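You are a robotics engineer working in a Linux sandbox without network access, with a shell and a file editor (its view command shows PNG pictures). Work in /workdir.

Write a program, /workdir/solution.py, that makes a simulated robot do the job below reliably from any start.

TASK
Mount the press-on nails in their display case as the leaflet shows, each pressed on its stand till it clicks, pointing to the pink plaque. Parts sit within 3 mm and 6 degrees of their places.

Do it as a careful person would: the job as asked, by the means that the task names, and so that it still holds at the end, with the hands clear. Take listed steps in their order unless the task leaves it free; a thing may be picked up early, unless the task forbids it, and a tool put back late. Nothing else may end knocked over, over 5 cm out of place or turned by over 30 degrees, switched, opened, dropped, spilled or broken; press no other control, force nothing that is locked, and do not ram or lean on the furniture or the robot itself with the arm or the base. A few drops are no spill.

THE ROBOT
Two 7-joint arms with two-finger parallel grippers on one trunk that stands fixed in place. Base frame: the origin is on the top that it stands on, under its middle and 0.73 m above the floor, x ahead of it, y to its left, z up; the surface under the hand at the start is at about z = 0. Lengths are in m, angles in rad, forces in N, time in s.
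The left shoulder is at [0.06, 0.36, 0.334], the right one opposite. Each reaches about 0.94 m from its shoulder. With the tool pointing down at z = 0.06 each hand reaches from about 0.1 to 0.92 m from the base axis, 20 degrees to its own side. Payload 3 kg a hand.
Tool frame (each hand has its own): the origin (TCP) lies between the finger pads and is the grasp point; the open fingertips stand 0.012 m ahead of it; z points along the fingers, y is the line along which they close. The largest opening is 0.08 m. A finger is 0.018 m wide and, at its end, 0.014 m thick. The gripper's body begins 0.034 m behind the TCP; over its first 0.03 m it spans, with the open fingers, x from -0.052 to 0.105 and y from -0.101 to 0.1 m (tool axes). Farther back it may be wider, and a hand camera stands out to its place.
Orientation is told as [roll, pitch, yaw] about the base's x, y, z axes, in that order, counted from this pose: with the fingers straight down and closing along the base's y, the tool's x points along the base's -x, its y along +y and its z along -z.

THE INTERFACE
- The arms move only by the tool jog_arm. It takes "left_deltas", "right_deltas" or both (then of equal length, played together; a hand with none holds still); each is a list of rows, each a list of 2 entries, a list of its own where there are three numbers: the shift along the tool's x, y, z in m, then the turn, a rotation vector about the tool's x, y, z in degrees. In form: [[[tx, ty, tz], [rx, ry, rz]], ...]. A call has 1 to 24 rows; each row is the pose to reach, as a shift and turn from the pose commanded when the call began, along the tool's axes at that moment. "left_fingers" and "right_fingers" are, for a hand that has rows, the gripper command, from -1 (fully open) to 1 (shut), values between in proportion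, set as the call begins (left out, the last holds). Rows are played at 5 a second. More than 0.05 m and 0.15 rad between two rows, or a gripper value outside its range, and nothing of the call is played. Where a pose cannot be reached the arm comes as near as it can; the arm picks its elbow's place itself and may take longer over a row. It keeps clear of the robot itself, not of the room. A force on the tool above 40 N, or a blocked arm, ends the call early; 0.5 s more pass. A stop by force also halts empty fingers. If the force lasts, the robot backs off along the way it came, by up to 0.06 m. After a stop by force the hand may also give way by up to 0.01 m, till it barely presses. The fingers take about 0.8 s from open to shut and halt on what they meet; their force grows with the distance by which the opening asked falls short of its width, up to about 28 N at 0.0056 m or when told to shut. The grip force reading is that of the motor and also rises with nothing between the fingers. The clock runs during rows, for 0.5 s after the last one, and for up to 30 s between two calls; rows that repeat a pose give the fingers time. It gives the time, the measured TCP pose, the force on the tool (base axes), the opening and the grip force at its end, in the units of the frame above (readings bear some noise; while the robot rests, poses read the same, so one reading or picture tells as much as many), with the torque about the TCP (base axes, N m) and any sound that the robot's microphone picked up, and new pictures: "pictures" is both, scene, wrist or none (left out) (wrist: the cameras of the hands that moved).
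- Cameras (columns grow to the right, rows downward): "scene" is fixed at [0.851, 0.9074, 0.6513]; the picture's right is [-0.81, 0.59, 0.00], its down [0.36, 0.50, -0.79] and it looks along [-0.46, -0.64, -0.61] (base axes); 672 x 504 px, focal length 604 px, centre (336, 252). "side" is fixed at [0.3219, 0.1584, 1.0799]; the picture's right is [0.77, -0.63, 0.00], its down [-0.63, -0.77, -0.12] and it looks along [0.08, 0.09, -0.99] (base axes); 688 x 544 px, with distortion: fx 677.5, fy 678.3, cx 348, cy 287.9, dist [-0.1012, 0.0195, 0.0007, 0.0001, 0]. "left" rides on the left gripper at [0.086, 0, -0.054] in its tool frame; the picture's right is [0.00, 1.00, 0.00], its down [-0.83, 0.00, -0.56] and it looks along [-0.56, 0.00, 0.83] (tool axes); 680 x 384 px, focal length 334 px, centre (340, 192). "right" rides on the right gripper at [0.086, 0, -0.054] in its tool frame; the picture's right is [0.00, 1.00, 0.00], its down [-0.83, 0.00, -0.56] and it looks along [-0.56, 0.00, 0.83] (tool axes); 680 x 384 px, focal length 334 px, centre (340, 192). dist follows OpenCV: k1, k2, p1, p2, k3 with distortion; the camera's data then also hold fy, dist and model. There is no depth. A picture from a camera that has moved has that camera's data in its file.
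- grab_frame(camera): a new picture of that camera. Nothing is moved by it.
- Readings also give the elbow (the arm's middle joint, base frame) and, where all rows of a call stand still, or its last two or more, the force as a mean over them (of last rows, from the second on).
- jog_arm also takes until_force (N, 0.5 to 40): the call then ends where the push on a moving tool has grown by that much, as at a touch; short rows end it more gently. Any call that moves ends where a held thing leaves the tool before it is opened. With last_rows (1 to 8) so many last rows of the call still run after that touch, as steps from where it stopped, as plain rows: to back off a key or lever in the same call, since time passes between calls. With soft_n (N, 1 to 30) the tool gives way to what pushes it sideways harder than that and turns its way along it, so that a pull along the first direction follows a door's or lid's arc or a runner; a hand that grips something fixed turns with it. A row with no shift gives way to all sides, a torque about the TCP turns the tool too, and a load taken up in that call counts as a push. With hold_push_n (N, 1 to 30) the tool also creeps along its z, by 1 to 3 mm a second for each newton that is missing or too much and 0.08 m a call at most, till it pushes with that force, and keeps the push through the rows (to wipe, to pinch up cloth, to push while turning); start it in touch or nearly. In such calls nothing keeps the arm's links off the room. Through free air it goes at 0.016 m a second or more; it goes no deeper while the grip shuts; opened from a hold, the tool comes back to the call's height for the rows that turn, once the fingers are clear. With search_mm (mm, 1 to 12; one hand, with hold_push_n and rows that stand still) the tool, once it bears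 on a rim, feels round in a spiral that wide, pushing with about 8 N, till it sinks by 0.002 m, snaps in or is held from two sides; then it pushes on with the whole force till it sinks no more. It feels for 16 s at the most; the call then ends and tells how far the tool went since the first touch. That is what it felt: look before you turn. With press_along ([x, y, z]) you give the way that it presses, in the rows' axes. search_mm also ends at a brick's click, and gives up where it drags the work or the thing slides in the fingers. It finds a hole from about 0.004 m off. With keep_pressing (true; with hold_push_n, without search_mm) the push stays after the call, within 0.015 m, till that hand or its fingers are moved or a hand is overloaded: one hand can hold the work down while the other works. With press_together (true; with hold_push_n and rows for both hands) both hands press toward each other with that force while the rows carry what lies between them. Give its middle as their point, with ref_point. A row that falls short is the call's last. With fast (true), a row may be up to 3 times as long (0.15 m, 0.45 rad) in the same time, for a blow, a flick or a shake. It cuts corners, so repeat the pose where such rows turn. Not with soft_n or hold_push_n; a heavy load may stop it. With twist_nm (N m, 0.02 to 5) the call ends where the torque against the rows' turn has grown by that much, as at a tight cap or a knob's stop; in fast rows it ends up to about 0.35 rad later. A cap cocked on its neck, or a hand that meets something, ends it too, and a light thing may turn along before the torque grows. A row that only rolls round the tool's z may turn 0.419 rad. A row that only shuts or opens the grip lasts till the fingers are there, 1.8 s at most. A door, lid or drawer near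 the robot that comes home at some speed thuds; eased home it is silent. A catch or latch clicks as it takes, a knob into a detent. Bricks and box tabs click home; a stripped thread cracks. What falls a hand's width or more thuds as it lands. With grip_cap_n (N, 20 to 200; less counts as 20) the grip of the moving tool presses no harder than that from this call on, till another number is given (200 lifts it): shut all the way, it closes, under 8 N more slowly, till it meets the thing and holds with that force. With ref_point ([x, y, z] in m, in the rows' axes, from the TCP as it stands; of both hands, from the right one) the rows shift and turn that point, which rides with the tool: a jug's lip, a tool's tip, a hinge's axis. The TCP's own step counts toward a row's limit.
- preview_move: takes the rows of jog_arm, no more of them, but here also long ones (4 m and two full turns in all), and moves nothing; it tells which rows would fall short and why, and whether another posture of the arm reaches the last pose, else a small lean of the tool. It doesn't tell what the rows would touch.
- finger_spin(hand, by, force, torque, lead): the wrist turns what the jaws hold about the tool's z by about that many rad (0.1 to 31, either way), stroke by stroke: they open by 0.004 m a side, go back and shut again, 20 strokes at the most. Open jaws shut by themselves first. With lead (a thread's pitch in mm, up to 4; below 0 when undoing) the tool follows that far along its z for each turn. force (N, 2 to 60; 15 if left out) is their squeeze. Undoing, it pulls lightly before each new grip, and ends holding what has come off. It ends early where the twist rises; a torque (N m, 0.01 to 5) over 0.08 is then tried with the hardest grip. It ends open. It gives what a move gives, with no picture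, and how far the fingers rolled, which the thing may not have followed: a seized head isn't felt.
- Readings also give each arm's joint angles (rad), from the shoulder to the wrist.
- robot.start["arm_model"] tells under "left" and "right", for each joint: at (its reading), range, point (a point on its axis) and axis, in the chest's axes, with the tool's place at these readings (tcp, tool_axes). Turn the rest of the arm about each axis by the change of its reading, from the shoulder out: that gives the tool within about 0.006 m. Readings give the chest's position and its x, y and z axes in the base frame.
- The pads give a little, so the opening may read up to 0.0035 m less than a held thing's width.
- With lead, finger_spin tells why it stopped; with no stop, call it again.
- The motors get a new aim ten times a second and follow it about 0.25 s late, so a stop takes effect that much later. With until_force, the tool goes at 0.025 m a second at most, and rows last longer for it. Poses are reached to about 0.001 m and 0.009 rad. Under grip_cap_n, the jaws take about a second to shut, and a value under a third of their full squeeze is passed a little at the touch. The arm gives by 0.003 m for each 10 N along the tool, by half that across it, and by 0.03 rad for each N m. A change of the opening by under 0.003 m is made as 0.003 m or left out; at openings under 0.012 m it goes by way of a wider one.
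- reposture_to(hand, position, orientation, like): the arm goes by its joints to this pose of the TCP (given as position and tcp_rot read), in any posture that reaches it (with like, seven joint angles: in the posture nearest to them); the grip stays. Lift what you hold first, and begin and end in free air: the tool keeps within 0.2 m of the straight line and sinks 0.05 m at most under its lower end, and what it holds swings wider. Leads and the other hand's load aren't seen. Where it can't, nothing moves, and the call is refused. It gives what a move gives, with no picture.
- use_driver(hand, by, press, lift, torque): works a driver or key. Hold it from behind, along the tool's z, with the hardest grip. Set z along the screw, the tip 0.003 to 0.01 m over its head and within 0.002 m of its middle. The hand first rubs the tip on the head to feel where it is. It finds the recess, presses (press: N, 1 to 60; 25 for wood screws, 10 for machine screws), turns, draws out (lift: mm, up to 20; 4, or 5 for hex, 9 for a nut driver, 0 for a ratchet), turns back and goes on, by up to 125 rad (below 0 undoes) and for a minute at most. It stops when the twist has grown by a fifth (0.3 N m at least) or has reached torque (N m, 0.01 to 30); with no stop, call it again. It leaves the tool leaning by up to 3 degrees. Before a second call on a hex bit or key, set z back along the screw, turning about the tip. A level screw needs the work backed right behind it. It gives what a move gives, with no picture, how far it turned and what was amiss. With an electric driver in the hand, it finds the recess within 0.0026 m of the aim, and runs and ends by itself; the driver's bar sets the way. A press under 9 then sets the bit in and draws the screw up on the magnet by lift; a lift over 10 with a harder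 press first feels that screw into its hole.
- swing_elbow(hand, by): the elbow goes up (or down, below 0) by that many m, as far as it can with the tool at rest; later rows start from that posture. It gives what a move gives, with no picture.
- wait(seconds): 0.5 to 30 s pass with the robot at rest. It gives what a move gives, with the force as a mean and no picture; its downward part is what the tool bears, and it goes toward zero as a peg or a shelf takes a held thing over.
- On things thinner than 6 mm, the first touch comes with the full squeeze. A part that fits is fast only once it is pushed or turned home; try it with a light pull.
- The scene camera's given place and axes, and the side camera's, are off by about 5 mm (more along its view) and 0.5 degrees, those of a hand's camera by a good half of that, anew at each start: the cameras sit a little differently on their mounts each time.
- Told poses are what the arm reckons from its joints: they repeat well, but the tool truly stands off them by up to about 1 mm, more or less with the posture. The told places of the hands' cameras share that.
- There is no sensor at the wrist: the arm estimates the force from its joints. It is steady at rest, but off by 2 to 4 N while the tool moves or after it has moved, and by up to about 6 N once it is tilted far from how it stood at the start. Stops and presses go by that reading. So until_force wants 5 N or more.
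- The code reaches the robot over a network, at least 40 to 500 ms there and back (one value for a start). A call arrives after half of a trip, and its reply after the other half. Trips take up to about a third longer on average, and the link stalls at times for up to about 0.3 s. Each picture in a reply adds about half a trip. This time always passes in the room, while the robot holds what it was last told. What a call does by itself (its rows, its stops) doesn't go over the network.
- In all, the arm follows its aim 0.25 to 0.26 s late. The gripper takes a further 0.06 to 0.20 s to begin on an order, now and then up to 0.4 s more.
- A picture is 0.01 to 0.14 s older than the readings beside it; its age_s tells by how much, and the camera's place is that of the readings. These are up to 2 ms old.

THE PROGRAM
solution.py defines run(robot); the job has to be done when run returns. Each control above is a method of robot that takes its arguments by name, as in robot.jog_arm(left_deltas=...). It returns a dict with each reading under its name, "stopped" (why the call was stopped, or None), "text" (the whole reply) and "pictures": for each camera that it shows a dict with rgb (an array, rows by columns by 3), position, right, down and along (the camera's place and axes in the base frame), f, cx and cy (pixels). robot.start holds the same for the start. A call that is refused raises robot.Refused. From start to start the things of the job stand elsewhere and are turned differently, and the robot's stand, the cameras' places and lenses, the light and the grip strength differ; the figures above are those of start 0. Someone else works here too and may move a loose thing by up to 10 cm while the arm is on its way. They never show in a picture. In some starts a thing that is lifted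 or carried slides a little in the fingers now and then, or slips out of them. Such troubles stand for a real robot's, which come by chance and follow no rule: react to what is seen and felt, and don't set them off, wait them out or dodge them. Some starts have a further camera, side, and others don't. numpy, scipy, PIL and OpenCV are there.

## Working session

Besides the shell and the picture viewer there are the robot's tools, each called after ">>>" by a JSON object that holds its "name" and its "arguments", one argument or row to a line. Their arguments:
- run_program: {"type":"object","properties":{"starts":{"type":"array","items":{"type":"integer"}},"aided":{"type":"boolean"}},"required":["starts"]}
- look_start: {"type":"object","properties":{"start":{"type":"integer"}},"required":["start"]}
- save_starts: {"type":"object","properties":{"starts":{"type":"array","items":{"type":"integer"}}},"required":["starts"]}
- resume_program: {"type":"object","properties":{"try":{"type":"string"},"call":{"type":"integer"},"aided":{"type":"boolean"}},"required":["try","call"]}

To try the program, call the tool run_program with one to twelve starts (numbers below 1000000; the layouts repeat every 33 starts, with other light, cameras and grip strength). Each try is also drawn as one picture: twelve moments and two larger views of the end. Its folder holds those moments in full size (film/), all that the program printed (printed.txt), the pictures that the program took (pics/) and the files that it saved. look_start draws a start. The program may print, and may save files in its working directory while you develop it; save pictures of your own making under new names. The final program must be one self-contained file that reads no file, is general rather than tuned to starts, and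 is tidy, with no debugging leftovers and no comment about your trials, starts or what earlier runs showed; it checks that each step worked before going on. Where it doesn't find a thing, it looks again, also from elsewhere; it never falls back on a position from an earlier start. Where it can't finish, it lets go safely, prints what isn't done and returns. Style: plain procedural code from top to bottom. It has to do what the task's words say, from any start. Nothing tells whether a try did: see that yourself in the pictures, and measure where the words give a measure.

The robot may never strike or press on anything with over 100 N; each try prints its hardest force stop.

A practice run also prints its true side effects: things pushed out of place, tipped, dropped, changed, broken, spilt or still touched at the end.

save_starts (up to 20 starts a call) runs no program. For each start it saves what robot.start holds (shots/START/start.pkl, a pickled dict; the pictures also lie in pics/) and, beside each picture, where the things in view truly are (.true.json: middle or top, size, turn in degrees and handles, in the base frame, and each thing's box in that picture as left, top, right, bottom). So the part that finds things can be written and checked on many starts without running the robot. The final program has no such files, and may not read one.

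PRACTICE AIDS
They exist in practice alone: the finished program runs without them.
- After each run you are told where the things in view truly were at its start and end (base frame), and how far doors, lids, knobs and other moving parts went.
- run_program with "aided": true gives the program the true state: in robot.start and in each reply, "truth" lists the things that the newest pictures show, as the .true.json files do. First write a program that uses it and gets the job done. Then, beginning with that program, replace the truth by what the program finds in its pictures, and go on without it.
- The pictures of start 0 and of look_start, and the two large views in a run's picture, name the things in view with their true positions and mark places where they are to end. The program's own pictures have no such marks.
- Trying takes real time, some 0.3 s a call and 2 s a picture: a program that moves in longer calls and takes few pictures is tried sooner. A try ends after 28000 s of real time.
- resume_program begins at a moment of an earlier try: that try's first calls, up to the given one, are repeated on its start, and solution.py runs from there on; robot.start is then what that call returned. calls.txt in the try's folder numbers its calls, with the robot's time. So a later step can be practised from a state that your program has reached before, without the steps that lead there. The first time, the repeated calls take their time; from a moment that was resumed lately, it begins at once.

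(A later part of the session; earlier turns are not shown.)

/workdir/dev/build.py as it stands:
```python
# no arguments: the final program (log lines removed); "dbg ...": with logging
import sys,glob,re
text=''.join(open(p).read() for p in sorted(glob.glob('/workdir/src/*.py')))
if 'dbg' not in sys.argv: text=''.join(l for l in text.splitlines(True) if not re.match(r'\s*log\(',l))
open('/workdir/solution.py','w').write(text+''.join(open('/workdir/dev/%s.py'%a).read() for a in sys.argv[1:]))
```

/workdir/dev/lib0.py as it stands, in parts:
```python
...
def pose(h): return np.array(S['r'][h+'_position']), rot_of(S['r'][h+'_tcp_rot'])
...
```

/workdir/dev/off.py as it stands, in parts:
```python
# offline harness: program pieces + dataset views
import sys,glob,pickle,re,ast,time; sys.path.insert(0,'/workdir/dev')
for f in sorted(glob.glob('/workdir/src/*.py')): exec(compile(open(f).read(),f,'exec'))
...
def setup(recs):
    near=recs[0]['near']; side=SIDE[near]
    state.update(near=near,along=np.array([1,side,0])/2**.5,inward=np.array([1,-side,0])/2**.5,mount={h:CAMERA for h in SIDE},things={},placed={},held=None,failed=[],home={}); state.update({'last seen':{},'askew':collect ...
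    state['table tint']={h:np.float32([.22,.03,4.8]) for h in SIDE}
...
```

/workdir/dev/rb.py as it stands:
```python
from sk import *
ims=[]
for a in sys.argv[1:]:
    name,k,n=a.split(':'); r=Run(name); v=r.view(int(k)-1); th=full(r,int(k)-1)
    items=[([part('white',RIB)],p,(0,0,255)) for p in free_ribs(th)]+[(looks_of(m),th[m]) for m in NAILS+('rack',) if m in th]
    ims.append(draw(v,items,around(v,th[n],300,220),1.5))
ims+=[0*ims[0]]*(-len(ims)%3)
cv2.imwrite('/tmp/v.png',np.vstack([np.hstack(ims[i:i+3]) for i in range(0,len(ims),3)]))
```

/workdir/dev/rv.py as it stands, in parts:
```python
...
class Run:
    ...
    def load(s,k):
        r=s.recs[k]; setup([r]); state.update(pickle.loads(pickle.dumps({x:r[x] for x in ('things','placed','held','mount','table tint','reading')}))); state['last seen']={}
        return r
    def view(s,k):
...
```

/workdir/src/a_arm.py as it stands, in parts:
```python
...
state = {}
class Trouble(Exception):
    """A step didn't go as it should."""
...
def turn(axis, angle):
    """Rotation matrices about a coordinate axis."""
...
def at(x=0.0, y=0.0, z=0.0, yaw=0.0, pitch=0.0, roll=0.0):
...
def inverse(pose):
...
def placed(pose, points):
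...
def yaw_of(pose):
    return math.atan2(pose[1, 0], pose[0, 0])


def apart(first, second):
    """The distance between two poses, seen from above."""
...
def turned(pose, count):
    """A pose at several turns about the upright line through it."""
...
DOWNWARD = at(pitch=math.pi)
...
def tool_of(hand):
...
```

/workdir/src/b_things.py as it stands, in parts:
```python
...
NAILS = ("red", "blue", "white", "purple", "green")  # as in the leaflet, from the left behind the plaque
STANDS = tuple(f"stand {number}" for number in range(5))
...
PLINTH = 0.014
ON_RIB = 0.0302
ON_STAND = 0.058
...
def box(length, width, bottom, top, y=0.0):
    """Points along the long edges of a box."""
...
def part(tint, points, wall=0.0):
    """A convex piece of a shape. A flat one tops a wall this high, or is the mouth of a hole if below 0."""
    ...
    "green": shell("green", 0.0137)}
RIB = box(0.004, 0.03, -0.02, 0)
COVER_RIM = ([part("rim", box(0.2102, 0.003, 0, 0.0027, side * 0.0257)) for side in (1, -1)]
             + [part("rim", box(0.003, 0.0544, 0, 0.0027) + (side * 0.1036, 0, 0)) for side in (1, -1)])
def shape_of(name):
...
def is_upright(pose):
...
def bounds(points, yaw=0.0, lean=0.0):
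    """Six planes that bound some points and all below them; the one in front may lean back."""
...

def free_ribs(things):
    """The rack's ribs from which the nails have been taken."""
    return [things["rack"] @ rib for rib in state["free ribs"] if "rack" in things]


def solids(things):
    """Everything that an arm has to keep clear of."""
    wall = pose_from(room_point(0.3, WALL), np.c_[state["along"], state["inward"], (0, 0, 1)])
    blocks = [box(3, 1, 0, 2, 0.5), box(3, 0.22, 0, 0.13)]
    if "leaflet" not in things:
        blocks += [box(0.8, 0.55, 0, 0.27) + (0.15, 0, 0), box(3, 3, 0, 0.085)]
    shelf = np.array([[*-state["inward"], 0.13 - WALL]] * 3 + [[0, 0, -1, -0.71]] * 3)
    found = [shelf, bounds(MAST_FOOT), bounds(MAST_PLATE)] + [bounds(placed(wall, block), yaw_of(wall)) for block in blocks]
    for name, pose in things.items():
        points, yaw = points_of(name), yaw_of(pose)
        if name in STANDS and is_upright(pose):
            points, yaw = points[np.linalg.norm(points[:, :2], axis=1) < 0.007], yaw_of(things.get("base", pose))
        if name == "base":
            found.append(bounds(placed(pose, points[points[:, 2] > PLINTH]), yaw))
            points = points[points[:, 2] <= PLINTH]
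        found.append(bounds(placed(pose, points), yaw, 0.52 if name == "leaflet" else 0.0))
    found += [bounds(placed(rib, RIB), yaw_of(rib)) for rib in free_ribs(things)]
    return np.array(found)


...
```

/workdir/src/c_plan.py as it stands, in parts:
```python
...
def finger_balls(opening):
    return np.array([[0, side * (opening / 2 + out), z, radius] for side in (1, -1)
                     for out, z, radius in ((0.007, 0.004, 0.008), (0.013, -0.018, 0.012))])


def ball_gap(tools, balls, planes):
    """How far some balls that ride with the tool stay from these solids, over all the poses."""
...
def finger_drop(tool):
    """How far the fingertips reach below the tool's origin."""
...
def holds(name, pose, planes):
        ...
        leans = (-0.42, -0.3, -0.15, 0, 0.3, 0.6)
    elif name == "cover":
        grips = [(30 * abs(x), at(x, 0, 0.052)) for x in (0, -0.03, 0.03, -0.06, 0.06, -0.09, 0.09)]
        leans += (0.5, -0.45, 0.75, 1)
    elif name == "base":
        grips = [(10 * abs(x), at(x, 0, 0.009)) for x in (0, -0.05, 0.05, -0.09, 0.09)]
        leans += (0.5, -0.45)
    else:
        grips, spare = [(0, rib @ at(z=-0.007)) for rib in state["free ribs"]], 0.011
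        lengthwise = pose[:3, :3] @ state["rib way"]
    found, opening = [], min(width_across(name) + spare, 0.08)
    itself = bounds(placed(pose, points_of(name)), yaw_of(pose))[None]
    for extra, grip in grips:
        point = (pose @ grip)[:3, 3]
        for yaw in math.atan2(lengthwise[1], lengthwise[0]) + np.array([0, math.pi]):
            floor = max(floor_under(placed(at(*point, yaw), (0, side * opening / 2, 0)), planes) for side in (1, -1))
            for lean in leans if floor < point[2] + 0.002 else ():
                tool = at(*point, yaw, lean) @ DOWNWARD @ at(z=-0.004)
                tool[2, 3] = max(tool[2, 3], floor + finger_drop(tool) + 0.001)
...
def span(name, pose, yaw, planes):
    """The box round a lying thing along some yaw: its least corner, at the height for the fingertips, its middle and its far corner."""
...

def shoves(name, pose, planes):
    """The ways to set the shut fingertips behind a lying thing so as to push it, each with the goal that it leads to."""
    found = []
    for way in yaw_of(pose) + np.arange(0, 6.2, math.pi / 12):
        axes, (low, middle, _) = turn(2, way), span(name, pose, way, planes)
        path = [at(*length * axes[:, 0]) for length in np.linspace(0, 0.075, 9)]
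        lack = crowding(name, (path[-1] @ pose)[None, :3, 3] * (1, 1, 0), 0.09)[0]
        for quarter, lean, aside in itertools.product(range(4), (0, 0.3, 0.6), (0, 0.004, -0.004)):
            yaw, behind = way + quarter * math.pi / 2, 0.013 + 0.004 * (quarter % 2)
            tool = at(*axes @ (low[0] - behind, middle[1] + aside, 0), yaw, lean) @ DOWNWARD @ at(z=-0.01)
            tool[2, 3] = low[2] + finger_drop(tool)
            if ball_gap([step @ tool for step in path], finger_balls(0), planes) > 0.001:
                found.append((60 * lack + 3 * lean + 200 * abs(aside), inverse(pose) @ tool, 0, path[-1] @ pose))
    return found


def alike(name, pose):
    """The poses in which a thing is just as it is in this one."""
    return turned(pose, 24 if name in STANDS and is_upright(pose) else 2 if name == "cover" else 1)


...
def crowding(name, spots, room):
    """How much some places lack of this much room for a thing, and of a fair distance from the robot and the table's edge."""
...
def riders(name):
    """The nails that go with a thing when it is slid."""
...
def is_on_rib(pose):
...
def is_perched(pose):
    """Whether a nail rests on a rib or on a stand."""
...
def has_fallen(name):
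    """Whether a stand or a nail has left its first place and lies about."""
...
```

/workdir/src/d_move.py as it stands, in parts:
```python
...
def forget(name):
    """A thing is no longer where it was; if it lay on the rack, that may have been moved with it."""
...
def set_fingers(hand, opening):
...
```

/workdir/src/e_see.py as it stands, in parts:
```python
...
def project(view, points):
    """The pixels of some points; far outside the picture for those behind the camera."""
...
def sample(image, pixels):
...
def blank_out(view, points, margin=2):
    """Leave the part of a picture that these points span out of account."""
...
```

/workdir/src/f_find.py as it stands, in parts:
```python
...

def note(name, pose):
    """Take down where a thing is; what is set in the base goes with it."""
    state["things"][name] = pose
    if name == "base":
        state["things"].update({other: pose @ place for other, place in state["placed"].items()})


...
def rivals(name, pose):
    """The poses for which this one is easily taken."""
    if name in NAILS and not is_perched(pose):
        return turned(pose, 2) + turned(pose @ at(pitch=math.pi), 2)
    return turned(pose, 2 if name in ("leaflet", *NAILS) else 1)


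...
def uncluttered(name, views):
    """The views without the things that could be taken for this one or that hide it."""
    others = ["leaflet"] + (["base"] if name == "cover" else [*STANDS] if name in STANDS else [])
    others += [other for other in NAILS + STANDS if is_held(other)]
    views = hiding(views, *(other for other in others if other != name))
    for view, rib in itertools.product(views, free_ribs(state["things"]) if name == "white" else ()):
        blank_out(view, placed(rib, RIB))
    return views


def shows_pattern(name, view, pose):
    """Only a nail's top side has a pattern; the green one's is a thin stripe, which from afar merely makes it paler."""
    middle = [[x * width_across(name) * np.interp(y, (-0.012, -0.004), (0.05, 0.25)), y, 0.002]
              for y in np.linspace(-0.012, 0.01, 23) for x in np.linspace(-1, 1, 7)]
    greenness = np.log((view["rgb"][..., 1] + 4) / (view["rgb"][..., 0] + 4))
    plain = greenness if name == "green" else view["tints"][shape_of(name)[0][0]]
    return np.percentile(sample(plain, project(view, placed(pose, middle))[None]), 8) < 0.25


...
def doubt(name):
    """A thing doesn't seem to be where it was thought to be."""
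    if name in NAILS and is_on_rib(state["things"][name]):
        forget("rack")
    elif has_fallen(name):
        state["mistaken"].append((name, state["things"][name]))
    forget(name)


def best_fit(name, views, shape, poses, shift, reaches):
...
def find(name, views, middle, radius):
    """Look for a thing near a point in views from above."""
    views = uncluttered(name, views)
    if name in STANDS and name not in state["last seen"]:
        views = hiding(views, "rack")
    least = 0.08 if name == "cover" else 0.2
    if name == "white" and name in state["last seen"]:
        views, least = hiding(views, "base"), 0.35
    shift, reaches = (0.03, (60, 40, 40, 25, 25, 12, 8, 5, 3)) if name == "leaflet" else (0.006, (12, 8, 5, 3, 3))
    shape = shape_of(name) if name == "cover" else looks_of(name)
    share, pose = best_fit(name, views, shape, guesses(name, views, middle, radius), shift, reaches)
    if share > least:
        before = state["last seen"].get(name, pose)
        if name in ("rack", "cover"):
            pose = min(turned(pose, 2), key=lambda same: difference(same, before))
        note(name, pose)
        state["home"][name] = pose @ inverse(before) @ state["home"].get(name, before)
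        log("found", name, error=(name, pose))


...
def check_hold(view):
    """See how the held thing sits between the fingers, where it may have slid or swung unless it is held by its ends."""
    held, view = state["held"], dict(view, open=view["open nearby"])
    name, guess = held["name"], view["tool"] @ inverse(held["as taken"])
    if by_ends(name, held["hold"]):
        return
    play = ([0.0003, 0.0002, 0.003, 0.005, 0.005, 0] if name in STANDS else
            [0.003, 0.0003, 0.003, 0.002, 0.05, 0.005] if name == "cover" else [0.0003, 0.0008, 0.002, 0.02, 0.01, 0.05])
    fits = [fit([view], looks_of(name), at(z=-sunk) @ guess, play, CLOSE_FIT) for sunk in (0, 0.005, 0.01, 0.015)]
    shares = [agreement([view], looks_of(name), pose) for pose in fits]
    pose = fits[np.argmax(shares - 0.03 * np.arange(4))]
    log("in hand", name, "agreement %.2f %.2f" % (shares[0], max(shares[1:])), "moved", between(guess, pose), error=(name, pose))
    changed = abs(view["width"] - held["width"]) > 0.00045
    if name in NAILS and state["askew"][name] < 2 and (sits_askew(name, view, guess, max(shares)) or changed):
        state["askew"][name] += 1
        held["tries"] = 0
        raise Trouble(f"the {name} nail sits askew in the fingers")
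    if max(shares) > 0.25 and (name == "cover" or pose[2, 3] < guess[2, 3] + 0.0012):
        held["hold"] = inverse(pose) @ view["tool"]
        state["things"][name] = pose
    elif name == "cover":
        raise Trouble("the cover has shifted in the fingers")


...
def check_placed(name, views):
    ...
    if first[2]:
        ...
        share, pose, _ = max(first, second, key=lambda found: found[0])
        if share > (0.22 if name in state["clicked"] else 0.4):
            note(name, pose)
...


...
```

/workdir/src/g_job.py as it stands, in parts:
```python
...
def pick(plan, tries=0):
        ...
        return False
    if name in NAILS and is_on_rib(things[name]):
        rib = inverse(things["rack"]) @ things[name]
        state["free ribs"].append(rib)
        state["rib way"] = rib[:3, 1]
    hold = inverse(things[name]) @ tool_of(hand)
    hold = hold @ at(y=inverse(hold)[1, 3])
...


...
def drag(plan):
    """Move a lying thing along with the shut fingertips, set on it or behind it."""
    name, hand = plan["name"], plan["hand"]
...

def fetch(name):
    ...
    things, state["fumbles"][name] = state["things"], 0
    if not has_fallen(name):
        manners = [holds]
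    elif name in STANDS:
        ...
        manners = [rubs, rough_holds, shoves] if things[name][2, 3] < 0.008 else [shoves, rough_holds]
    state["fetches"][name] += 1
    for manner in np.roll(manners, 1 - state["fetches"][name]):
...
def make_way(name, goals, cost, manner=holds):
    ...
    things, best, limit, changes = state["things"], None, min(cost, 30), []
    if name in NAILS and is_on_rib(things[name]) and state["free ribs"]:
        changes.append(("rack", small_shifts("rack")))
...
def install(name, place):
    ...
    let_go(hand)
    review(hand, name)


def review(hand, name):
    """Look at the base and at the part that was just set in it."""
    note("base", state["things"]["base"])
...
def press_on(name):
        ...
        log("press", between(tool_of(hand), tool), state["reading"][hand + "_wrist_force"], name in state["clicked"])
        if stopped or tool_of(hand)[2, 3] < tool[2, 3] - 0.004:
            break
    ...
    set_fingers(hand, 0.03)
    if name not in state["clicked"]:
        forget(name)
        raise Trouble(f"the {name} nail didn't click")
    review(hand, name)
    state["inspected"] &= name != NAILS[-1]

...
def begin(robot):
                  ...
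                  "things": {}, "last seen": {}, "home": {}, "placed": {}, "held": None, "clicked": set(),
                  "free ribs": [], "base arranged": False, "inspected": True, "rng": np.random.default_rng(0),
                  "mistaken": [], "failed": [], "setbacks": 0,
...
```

```bash
cd /workdir && cat > /tmp/e2.py <<'E'
import sys; sys.path.insert(0,'/workdir/dev'); from ed import *
sub(A,'return math.atan2(pose[1, 0], pose[0, 0])','return math.atan2(-pose[0, 1], pose[1, 1])')
sub(B,'RIB = box(0.004, 0.03, -0.02, 0)\n','''RIB = box(0.009, 0.035, -0.02, 0.002)  # with some room round it
RIBS = [at(x, side * y, ON_RIB) for side in (1, -1)  # where a rib may stand on the rack, whichever way round that is
        for x, y in ((-0.04, 0.05), (0, 0.05), (0.04, 0.05), (-0.022, 0.04), (0.022, 0.04))]
''')
cut(B,'def free_ribs','def solids','''def free_ribs():
    """The ribs that the nails have left, in the rack's axes."""
    return [rib for nail, rib in state["ribs"].items() if not is_on_rib({**state["last seen"], **state["things"]}[nail])]


''')
sub(B,'''            points = points[points[:, 2] <= PLINTH]
''','''            points = points[points[:, 2] <= PLINTH]
        if name == "rack":
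            found += [bounds(placed(pose @ rib, RIB), yaw) for rib in state["ribs"].values()]
''')
sub(B,'''    found += [bounds(placed(rib, RIB), yaw_of(rib)) for rib in free_ribs(things)]
''','')
sub(C,'''        grips, spare = [(0, rib @ at(z=-0.007)) for rib in state["free ribs"]], 0.011
        lengthwise = pose[:3, :3] @ state["rib way"]
''','''        grips, lengthwise, spare = [(0, rib @ at(z=-0.007)) for rib in free_ribs()], pose[:3, 1], 0.013
''')
cut(C,'def shoves','def alike','''def shoves(name, pose, planes):
    """The ways to set the fingertips behind a lying thing so as to push it, each with the goal that it leads to."""
    found = []
    for way in yaw_of(pose) + np.arange(0, 6.2, math.pi / 12):
        axes, (low, middle, high) = turn(2, way), span(name, pose, way, planes)
        path = [at(*length * axes[:, 0]) for length in np.linspace(0, 0.075, 9)]
        lack = crowding(name, (path[-1] @ pose)[None, :3, 3] * (1, 1, 0), 0.09)[0]
        for (quarter, opening), lean, aside in itertools.product(
                ((0, 0.008), (2, 0.008), (0, 0), (1, 0), (2, 0), (3, 0)), (0, 0.3, 0.6, 0.9), (0, 0.004, -0.004)):
            behind = 0.013 + 0.004 * (quarter % 2) + (high[2] - low[2]) * math.tan(lean) * (quarter == 0)
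            tool = at(*axes @ (low[0] - behind, middle[1] + aside, 0), way + quarter * math.pi / 2, lean) @ DOWNWARD @ at(z=-0.01)
            tool[2, 3] = low[2] + finger_drop(tool)
            if ball_gap([step @ tool for step in path], finger_balls(opening), planes) > 0.001:
                cost = 60 * lack + 3 * lean + 200 * (abs(aside) + 0.008 - opening)
                found.append((cost, inverse(pose) @ tool, opening, path[-1] @ pose))
    return found


''')
sub(F,'''    return turned(pose, 2 if name in ("leaflet", *NAILS) else 1)''','''    if name in STANDS and not is_upright(pose) and pose[2, 3] > 0.023:
        return [pose, at(z=-0.004) @ pose @ at(pitch=-0.35)]
    return turned(pose, 2 if name in ("leaflet", *NAILS) else 1)''')
sub(F,'''    for view, rib in itertools.product(views, free_ribs(state["things"]) if name == "white" else ()):
        blank_out(view, placed(rib, RIB))
''','''    for view, rib in itertools.product(views, free_ribs() if name == "white" and "rack" in state["things"] else ()):
        blank_out(view, placed(state["things"]["rack"] @ rib, RIB * (0.6, 0.9, 1)))
''')
sub(F,'''    plain = greenness if name == "green" else view["tints"][shape_of(name)[0][0]]
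    return np.percentile(sample(plain, project(view, placed(pose, middle))[None]), 8) < 0.25''','''    plain = np.maximum(greenness, view["tints"]["table"]) if name == "green" else view["tints"][shape_of(name)[0][0]]
    return np.percentile(sample(plain, project(view, placed(pose, middle))[None]), 8) < 0.25''')
sub(F,'''        note(name, pose)
        state["home"][name]''','''        elif name in NAILS and name not in state["ribs"]:
            state["ribs"][name] = min(RIBS, key=lambda rib: apart(things["rack"] @ rib, pose))
        note(name, pose)
        things.update({nail: pose @ inverse(before) @ things[nail] for nail in riders(name)})
        state["home"][name]''')
sub(F,'''    """Look for a thing near a point in views from above."""
    views = uncluttered(name, views)''','''    """Look for a thing near a point in views from above."""
    things, views = state["things"], uncluttered(name, views)''')
sub(F,'''    changed = abs(view["width"] - held["width"]) > 0.00045
''','''    changed = abs(view["width"] - held["width"]) > 0.00045 or max(shares) < 0.12 and not is_perched(held["rest"])
''')
sub(F,'(0.22 if name in state["clicked"] else 0.4)','(0.22 if name in state["clicked"] else 0.28 if name in NAILS else 0.4)')
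sub(G,'''    if name in NAILS and is_on_rib(things[name]):
        rib = inverse(things["rack"]) @ things[name]
        state["free ribs"].append(rib)
        state["rib way"] = rib[:3, 1]
''','')
sub(G,'and state["free ribs"]:','and free_ribs():')
sub(G,'"free ribs": [],','"ribs": {},')
sub(G,'''    forget(name)
    set_fingers(hand, 0)
''','''    forget(name)
    set_fingers(hand, plan["opening"])
''')
sub(G,'with the shut fingertips, set on it or behind it','with the fingertips, set on it or behind it')
cut(G,'    if not has_fallen(name):\n        manners','    state["fetches"][name] += 1','''    manners = [rough_holds, shoves] if has_fallen(name) else [holds]
    if name in STANDS and is_upright(things[name]):
        del manners[1:]
    elif name in NAILS and things[name][2, 3] < 0.008:
        manners.insert(0, rubs)
''')
sub(G,'''        if stopped or tool_of(hand)[2, 3] < tool[2, 3] - 0.004:''','''        if stopped or (tool_of(hand) @ inverse(plan["hold"]))[2, 3] < ON_STAND - 0.004:''')
sub(G,'''    if name not in state["clicked"]:
        forget(name)
        raise Trouble(f"the {name} nail didn't click")
    review(hand, name)
''','''    review(hand, name)
    if name not in state["clicked"]:
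        del state["placed"][name]
        raise Trouble(f"the {name} nail didn't click")
''')
E
python3 /tmp/e2.py; grep -n "free ribs\|rib way\|free_ribs" src/*.py dev/{k6,k7,off,sk,rb,rk,fake}.py | cut -c1-200; grep -n "yaw_of" src/*.py | cut -c1-150
```

```text
src/b_things.py:113:def free_ribs():
src/c_plan.py:110:        grips, lengthwise, spare = [(0, rib @ at(z=-0.007)) for rib in free_ribs()], pose[:3, 1], 0.013
src/f_find.py:126:    for view, rib in itertools.product(views, free_ribs() if name == "white" and "rack" in state["things"] else ()):
src/g_job.py:213:    if name in NAILS and is_on_rib(things[name]) and free_ribs():
dev/k6.py:11:    if n in NAILS and is_on_rib(th[n]): rib=inverse(th['rack'])@th[n]; state['free ribs'].append(rib); state['rib way']=rib[:3,1]
dev/off.py:19:    state.update(near=near,along=np.array([1,side,0])/2**.5,inward=np.array([1,-side,0])/2**.5,mount={h:CAMERA for h in SIDE},things={},placed={},held=None,failed=[],home={}); state.upda
dev/sk.py:10:    x=r.load(k); state.update({q:pickle.loads(pickle.dumps(x[q])) for q in ('free ribs','home','last seen','rib way','failed','fetches','fumbles','mistaken') if q in x}); return state['th
dev/rb.py:5:    items=[([part('white',RIB)],p,(0,0,255)) for p in free_ribs(th)]+[(looks_of(m),th[m]) for m in NAILS+('rack',) if m in th]
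dev/rk.py:5:    r=Run(name); k=next(k for k,x in enumerate(r.recs) if len(x['free ribs'])==2 and not x['held'] and all(n in x['things'] for n in NAILS+('rack','base','cover'))); x=r.load(k)
dev/rk.py:6:    state.update({q:x[q] for q in ('free ribs','rib way','home')}); th=state['things']; state['placed']={}
dev/rk.py:7:    ribs=[inverse(th['rack'])@th[n] for n in NAILS if is_on_rib(th[n])]+state['free ribs']
src/a_arm.py:61:def yaw_of(pose):
src/b_things.py:125:    found = [shelf, bounds(MAST_FOOT), bounds(MAST_PLATE)] + [bounds(placed(wall, block), yaw_of(wall)) for block in blocks]
src/b_things.py:127:        points, yaw = points_of(name), yaw_of(pose)
src/b_things.py:129:            points, yaw = points[np.linalg.norm(points[:, :2], axis=1) < 0.007], yaw_of(things.get("base", pose))
src/c_plan.py:112:    itself = bounds(placed(pose, points_of(name)), yaw_of(pose))[None]
src/c_plan.py:131:    return [(extra + 6 * abs(lean), inverse(pose) @ tips_at(point, yaw_of(pose) + yaw, lean), opening)
src/c_plan.py:147:        axes = turn(2, yaw_of(pose) + yaw)
src/c_plan.py:148:        low, middle, high = span(name, pose, yaw_of(pose) + yaw, planes)
src/c_plan.py:154:            tool = tips_at(axes @ (along, middle[1], low[2]), yaw_of(pose) + yaw, lean)
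src/c_plan.py:177:    for way in yaw_of(pose) + np.arange(0, 6.2, math.pi / 12):
src/f_find.py:301:    hand, yaw = looking_hand(), yaw_of(state["things"]["base"])
src/g_job.py:204:    end = pose_from((*(change @ start)[:2, 3], start[2, 3]), turn(2, yaw_of(change)) @ start[:3, :3])
src/g_job.py:297:            aside = at(*turn(2, yaw_of(tool)) @ (*shift, 0) * 0.001) @ above
src/g_job.py:334:    log("press plan", name, hand, "cost %.1f" % plan["cost"], "lean %.2f" % math.asin(plan["hold"][2, 0]), "yaw %.0f" % math.degrees(
```

```bash
cd /workdir/dev && python3 - <<'E'
import re
s=open('k6.py').read(); s=re.sub(r"    if n in NAILS and is_on_rib\(th\[n\]\): rib=.*\n","",s); open('k6.py','w').write(s)
s=open('off.py').read(); s=s.replace("'free ribs':[]","'ribs':{}"); s+='''
def ribs_from(th): return {n:min(RIBS,key=lambda rib:apart(th['rack']@rib,th[n])) for n in NAILS}
'''; open('off.py','w').write(s)
s=open('rv.py').read(); s=s.replace("state['last seen']={}\n","""state['last seen']=dict(r.get('last seen',{}))
        x=next(x for x in s.recs if all(n in x['things'] for n in NAILS+('rack',))); state['ribs']={n:v for n,v in ribs_from(x['things']).items() if n in r['things'] or n in state['last seen']}
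"""); open('rv.py','w').write(s)
s=open('rb.py').read(); s=s.replace("([part('white',RIB)],p,(0,0,255)) for p in free_ribs(th)","([part('white',box(.004,.03,-.02,.0015))],th['rack']@p,(0,0,255)) for p in state['ribs'].values()"); open('rb.py','w').write(s)
E
grep -n "ribs" k6.py | cut -c1-250; cat k6all.sh; python3 rb.py 048_start467:191:white 048_start460:194:green 048_start467:240:purple 048_start460:146:purple 048_start467:317:green 048_start471:223:purple
```

```text
cd /workdir/dev; export OMP_NUM_THREADS=1
timeout 560 python3 k6.py $(seq 0 2 32) > /tmp/k6a.txt 2>&1 & timeout 560 python3 k6.py $(seq 1 2 32) > /tmp/k6b.txt 2>&1; wait; sort -n /tmp/k6a.txt /tmp/k6b.txt | cut -c1-300 | head -50
```

View /tmp/v.png

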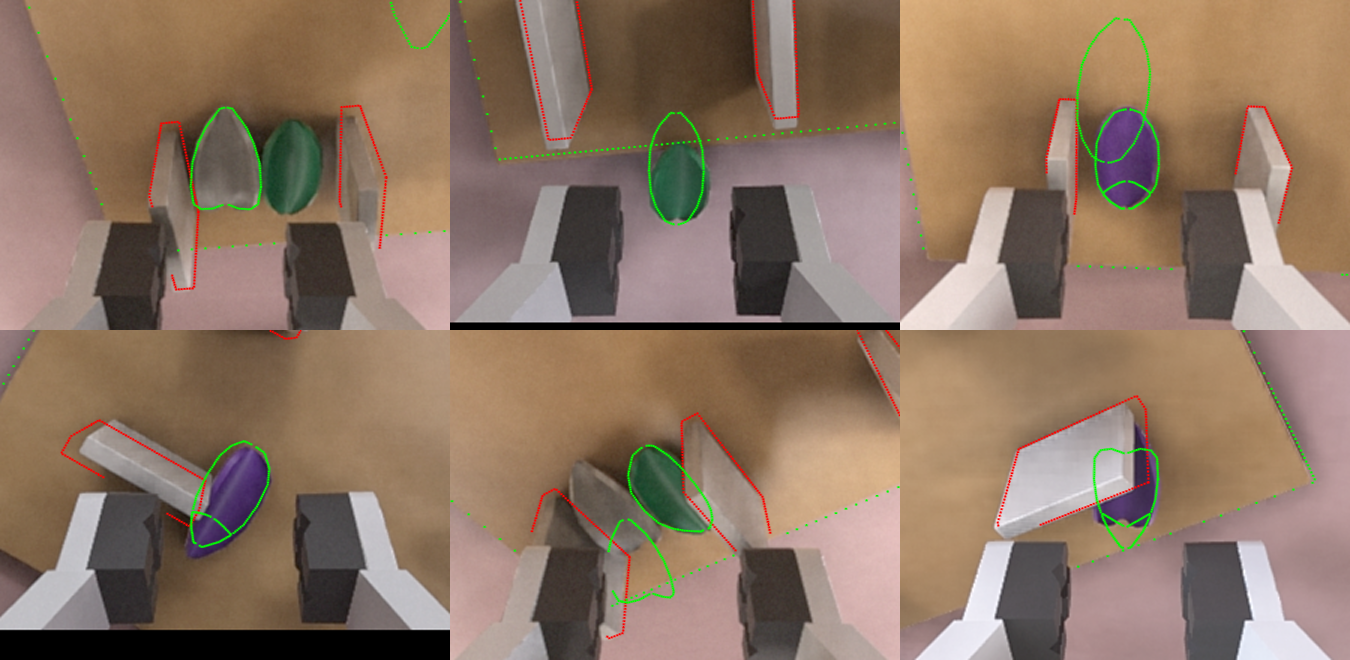

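```bash
cd /workdir/dev && python3 - <<'E'
import sys; sys.path.insert(0,'/workdir/dev'); from ed import *
sub(C,"((0.007, 0.004, 0.008), (0.013, -0.018, 0.012))","((0.007, 0.004, 0.008), (0.007, -0.005, 0.008), (0.013, -0.018, 0.012))")
E
cat k6.py | cut -c1-240; cat fu3.py | cut -c1-220 | head -30; sort -n /tmp/k6a.txt /tmp/k6b.txt > /tmp/k6_old.txt
```

```text
# offline: walk through the job with the planner only
from k4 import *
def log(*a,**k):
    if a[0].startswith(('make way',)) and a[-1]: out.append('<'+' '.join(str(x) for x in a[1:])+'>')
def lean(plan): l=math.asin((plan['pose']@plan['hold'])[2,0]); return '' if abs(l)<.01 else '/%.2f'%l
def slide(plan):
    state['things'].update(moved_to(plan['name'],plan['goal'])); out.append('SLIDE %s %s%.1f'%(plan['name'],plan['hand'][0],plan['cost']))
def pick(plan,tries=0):
    n=plan['name']; th=state['things']
    if plan['cost']>4 or n=='cover' and abs(plan['hold'][0,3])>.02: out.append('%s%s%.0f%s%s'%(n[0].upper(),plan['hand'][0],plan['cost'],lean(plan),'@%.2f'%plan['hold'][0,3] if n=='cover' else ''))
    state['held']=dict(plan,tries=tries); return True
def set_down(goals=None): h=state['held']; state['things'][h['name']]=state['last seen'][h['name']]=h['goal']; state['held']=None
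def install(name,place): state['placed'][name]=place; state['held']=None; note('base',state['things']['base'])
def press_on(name):
    p=plan_transfer(name,[state['things'][name]],state['things'],manner=touches); state['clicked'].add(name)
    if p['cost']>3 or p['opening']: out.append('press %s %.0f%s'%(name[0],p['cost'],lean(p)+'o'*bool(p['opening']) if 'hold' in p else ''))
look=check_hold=lambda *a:None
import off
for k in 'log slide pick set_down install look check_hold press_on'.split(): setattr(off,k,globals()[k])
out=[]
if __name__=='__main__':
  for s in map(int,sys.argv[1:]):
    th=layout(s); state['things']=th; state['home']=dict(th); out.clear(); t0=time.time(); arrange_base()
    try:
        for _ in range(50):
            if not steps_left(): break
            work_on(*steps_left()[0][1:])
        else: out.append('!!! LOOP')
    except Trouble as e: out.append('!!! '+str(e))
    print(s,state['near'][0],*out,'%.0fs'%(time.time()-t0),flush=True)
import pickle,numpy as np,cv2
D=pickle.load(open('/tmp/fu.pkl','rb')); W=dict(red=.0177,blue=.0149,white=.0161,purple=.0149,green=.0137)
def mid(n,img,w=.25):
    m=np.array([[x*W[n]*np.interp(y,(-.012,-.004),(.05,w)),y] for y in np.linspace(-.012,.01,23) for x in np.linspace(-1,1,7)])
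    return cv2.remap(img,((m+(.012,.018))/.0005)[None].astype('float32'),None,1)[0]
def f_sat(e,i):
    c=np.log(mid(e['n'],e['P'][i][0])+4); s=c.max(1)-c.min(1); return np.percentile(s,8)
def f_rel(e,i):
    c=np.log(mid(e['n'],e['P'][i][0])+4); s=c.max(1)-c.min(1); return np.percentile(s,8)/np.percentile(s,85)
def f_rg(e,i):
    c=np.log(mid(e['n'],e['P'][i][0])+4); s=c[:,1]-c[:,0]; return np.percentile(s,12)/np.percentile(s,88)
def f_tint(e,i): return np.percentile(mid(e['n'],e['P'][i][1]),8)
for f in (f_sat,f_rel,f_rg):
  for n in W:
    if f is f_rg and n!='green': continue
    print(f.__name__,n.ljust(6),*[('up' if up else 'down')+str(np.percentile([f(e,i) for e in D if e['n']==n and e['up']==up for i in (0,1)],(50,90,98,100) if up else (0,3,10,50)).round(2)) for up in (1,0)])
print('true pose only')
def f_abs(e,i):
    c=np.log(mid(e['n'],e['P'][i][0])+4); return np.percentile(c[:,1]-c[:,0],8)
for f in (f_rg,f_abs):
    print(f.__name__,*[('up' if up else 'down')+str(np.percentile([f(e,int(e['P'][1][2]>e['P'][0][2])) for e in D if e['n']=='green' and e['up']==up],(50,90,98,100) if up else (0,3,10,50)).round(2)) for up in (1,0)])
```

```bash
cd /workdir/dev && sed -i "s/state\['home'\]=dict(th); out.clear()/state['home']=dict(th); state['ribs']=ribs_from(th); out.clear()/" k6.py && ./k6all.sh | cut -c1-210
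```

```text
bash: ./k6all.sh: Permission denied
```

```bash
cd /workdir/dev && bash k6all.sh > /tmp/k6_new.txt; diff <(sed -E 's/ [0-9]+s$//' /tmp/k6_old.txt) <(sed -E 's/ [0-9]+s$//' /tmp/k6_new.txt) | grep '^[<>]' | cut -c1-190 | head -40; wc -l /tmp/k6_new.txt; grep -c '!!!' /tmp/k6_new.txt
```

```text
< 0 l SLIDE base r1.6 Rr4/-0.42 press r 4o Br4/0.30 press b 3o <white inf -> 3.9 rack> SLIDE rack r1.1
< 1 l <stand 1 5.7 -> 2.4 stand 1> <red inf -> 2.4 cover>
< 2 r SLIDE base l4.1 Br5/0.45 <green 5.5 -> 3.3 rack> SLIDE rack r0.5
< 3 l SLIDE base l2.5 Rr5/0.45 press r 7o <blue 9.9 -> 5.2 rack> SLIDE rack l0.3 Br4/0.45 press b 19/-0.25o press w 6o press p 5o press g 3o Cl3/-0.45@-0.03
< 4 l SLIDE base l3.2 Sl5/0.90 Sl4/0.75 press r 5o <blue 27.8 -> 5.2 rack> SLIDE rack r2.3 press b 5o <white inf -> 20.3 white> Wr12/-0.30 Wl6/0.45 press w 4o press p 4o press g 5o Cl4/-0.45
< 5 l SLIDE base r3.2 <purple inf -> 2.9 rack> SLIDE rack r0.9
< 6 l SLIDE base r0.7 <purple 5.6 -> 2.4 rack> SLIDE rack r0.9
> 0 l SLIDE base r1.5 press r 4o Br4/0.30 <white inf -> 3.6 rack> SLIDE rack r1.1
> 1 l <stand 1 5.6 -> 2.3 stand 1> <red inf -> 2.2 cover>
> 2 r SLIDE base l2.2 Br5/0.45 <green 5.6 -> 3.2 rack> SLIDE rack r0.5
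> 3 l SLIDE base l2.5 Rr4/0.30 press r 6o <blue 9.9 -> 4.7 rack> SLIDE rack l0.3 press b 15o press w 6o press p 5o press g 3o Cl3/-0.45@-0.03
> 4 l SLIDE base l3.2 Sl4/0.90 Sl4/0.75 press r 4o <blue 26.8 -> 5.0 rack> SLIDE rack r2.2 press b 4o <white inf -> 18.5 white> Wr12/-0.30 press w 4o press p 4o press g 4o
> 5 l SLIDE base r2.9 <purple inf -> 2.9 rack> SLIDE rack r0.9
> 6 l SLIDE base r0.7 <purple 5.7 -> 2.5 rack> SLIDE rack r0.9
< 8 r Sl4/-0.45 <stand 1 10.6 -> 9.5 cover> Sl9/-0.70
> 8 r <stand 1 10.6 -> 9.5 cover> Sl9/-0.70
< 13 l <white 7.0 -> 3.1 rack> SLIDE rack r1.3
< 14 l <blue inf -> 3.0 rack> SLIDE rack r1.0 <purple inf -> 2.4 rack> SLIDE rack l1.1
> 13 l <white 5.6 -> 2.8 rack> SLIDE rack r1.5
> 14 l <blue inf -> 3.0 rack> SLIDE rack r1.1 <purple inf -> 2.5 rack> SLIDE rack r1.0
< 17 l SLIDE base l0.4 <purple inf -> 2.9 rack> SLIDE rack r1.3 <green 16.2 -> 4.2 rack> SLIDE rack r0.6
< 18 r SLIDE base l2.8 Sr5/0.75 Rr5/0.30 Br4/-0.42
> 17 l SLIDE base l0.6 <purple inf -> 2.9 rack> SLIDE rack r2.3
> 18 r SLIDE base l2.5 Sr5/0.75 Rr5/0.30 Br4/-0.42
< 20 l SLIDE base l5.9 press r 3o press b 3o press w 3o press p 4o press g 4o
< 21 r SLIDE base l0.6 <white 7.1 -> 2.8 rack> SLIDE rack r0.4 <purple 20.6 -> 4.1 purple> <green inf -> 6.8 green> press g 3o
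> 20 l SLIDE base l6.3 press r 2o press b 3o press w 3o press p 3o press g 4o
> 21 r SLIDE base l0.6 <white 7.0 -> 2.6 rack> SLIDE rack r0.4 <purple 15.0 -> 4.1 purple> <green inf -> 6.7 green> press g 3o
< 23 l SLIDE base r2.5 press r 26/0.45o press b 6o press w 3o
< 24 l <blue inf -> 2.5 rack> SLIDE rack r0.9 <white inf -> 2.4 rack> SLIDE rack l0.7
< 25 l SLIDE base r2.1 press p 4o <green 5.6 -> 5.2 rack> SLIDE rack l0.1 Gl4/0.45 press g 12o
< 26 r SLIDE base r22.2 <stand 3 10.4 -> 9.5 cover> Sl8/1.00 Rr5/0.45 press r 4o Br5/-0.42 press b 3o <white 5.1 -> 3.7 rack> SLIDE rack r0.3 press w 3o <purple 16.4 -> 3.1 rack> SLIDE rack 
< 27 l SLIDE base r1.0
< 28 l SLIDE base r6.3 <blue inf -> 5.1 rack> SLIDE rack l0.3 Br4/0.30 press w 2o Cr3@-0.03
< 29 l Pl5/0.45
> 23 l SLIDE base r2.3 press r 20/0.25o press b 5o press w 3o
> 24 l <blue inf -> 2.5 rack> SLIDE rack l1.0
> 25 l SLIDE base r1.8 press p 3o <green 5.6 -> 5.1 rack> SLIDE rack l0.0 Gl4/0.45 press g 6o
> 26 r SLIDE base l8.9 <stand 3 10.4 -> 9.5 cover> Sl8/1.00 Rr5/0.45 press r 3o Br5/-0.42 press b 3o <white 5.3 -> 3.2 rack> SLIDE rack r0.3 <purple 16.3 -> 3.2 rack> SLIDE rack r0.6 Gr5/0.4
> 27 l SLIDE base r0.9
33 /tmp/k6_new.txt
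0
```

```bash
cd /workdir && python3 dev/build.py dbg && wc -l solution.py src/*.py
```

```text
  1969 solution.py
   203 src/a_arm.py
   158 src/b_things.py
   322 src/c_plan.py
   191 src/d_move.py
   235 src/e_see.py
   341 src/f_find.py
   473 src/g_job.py
  3892 total
```

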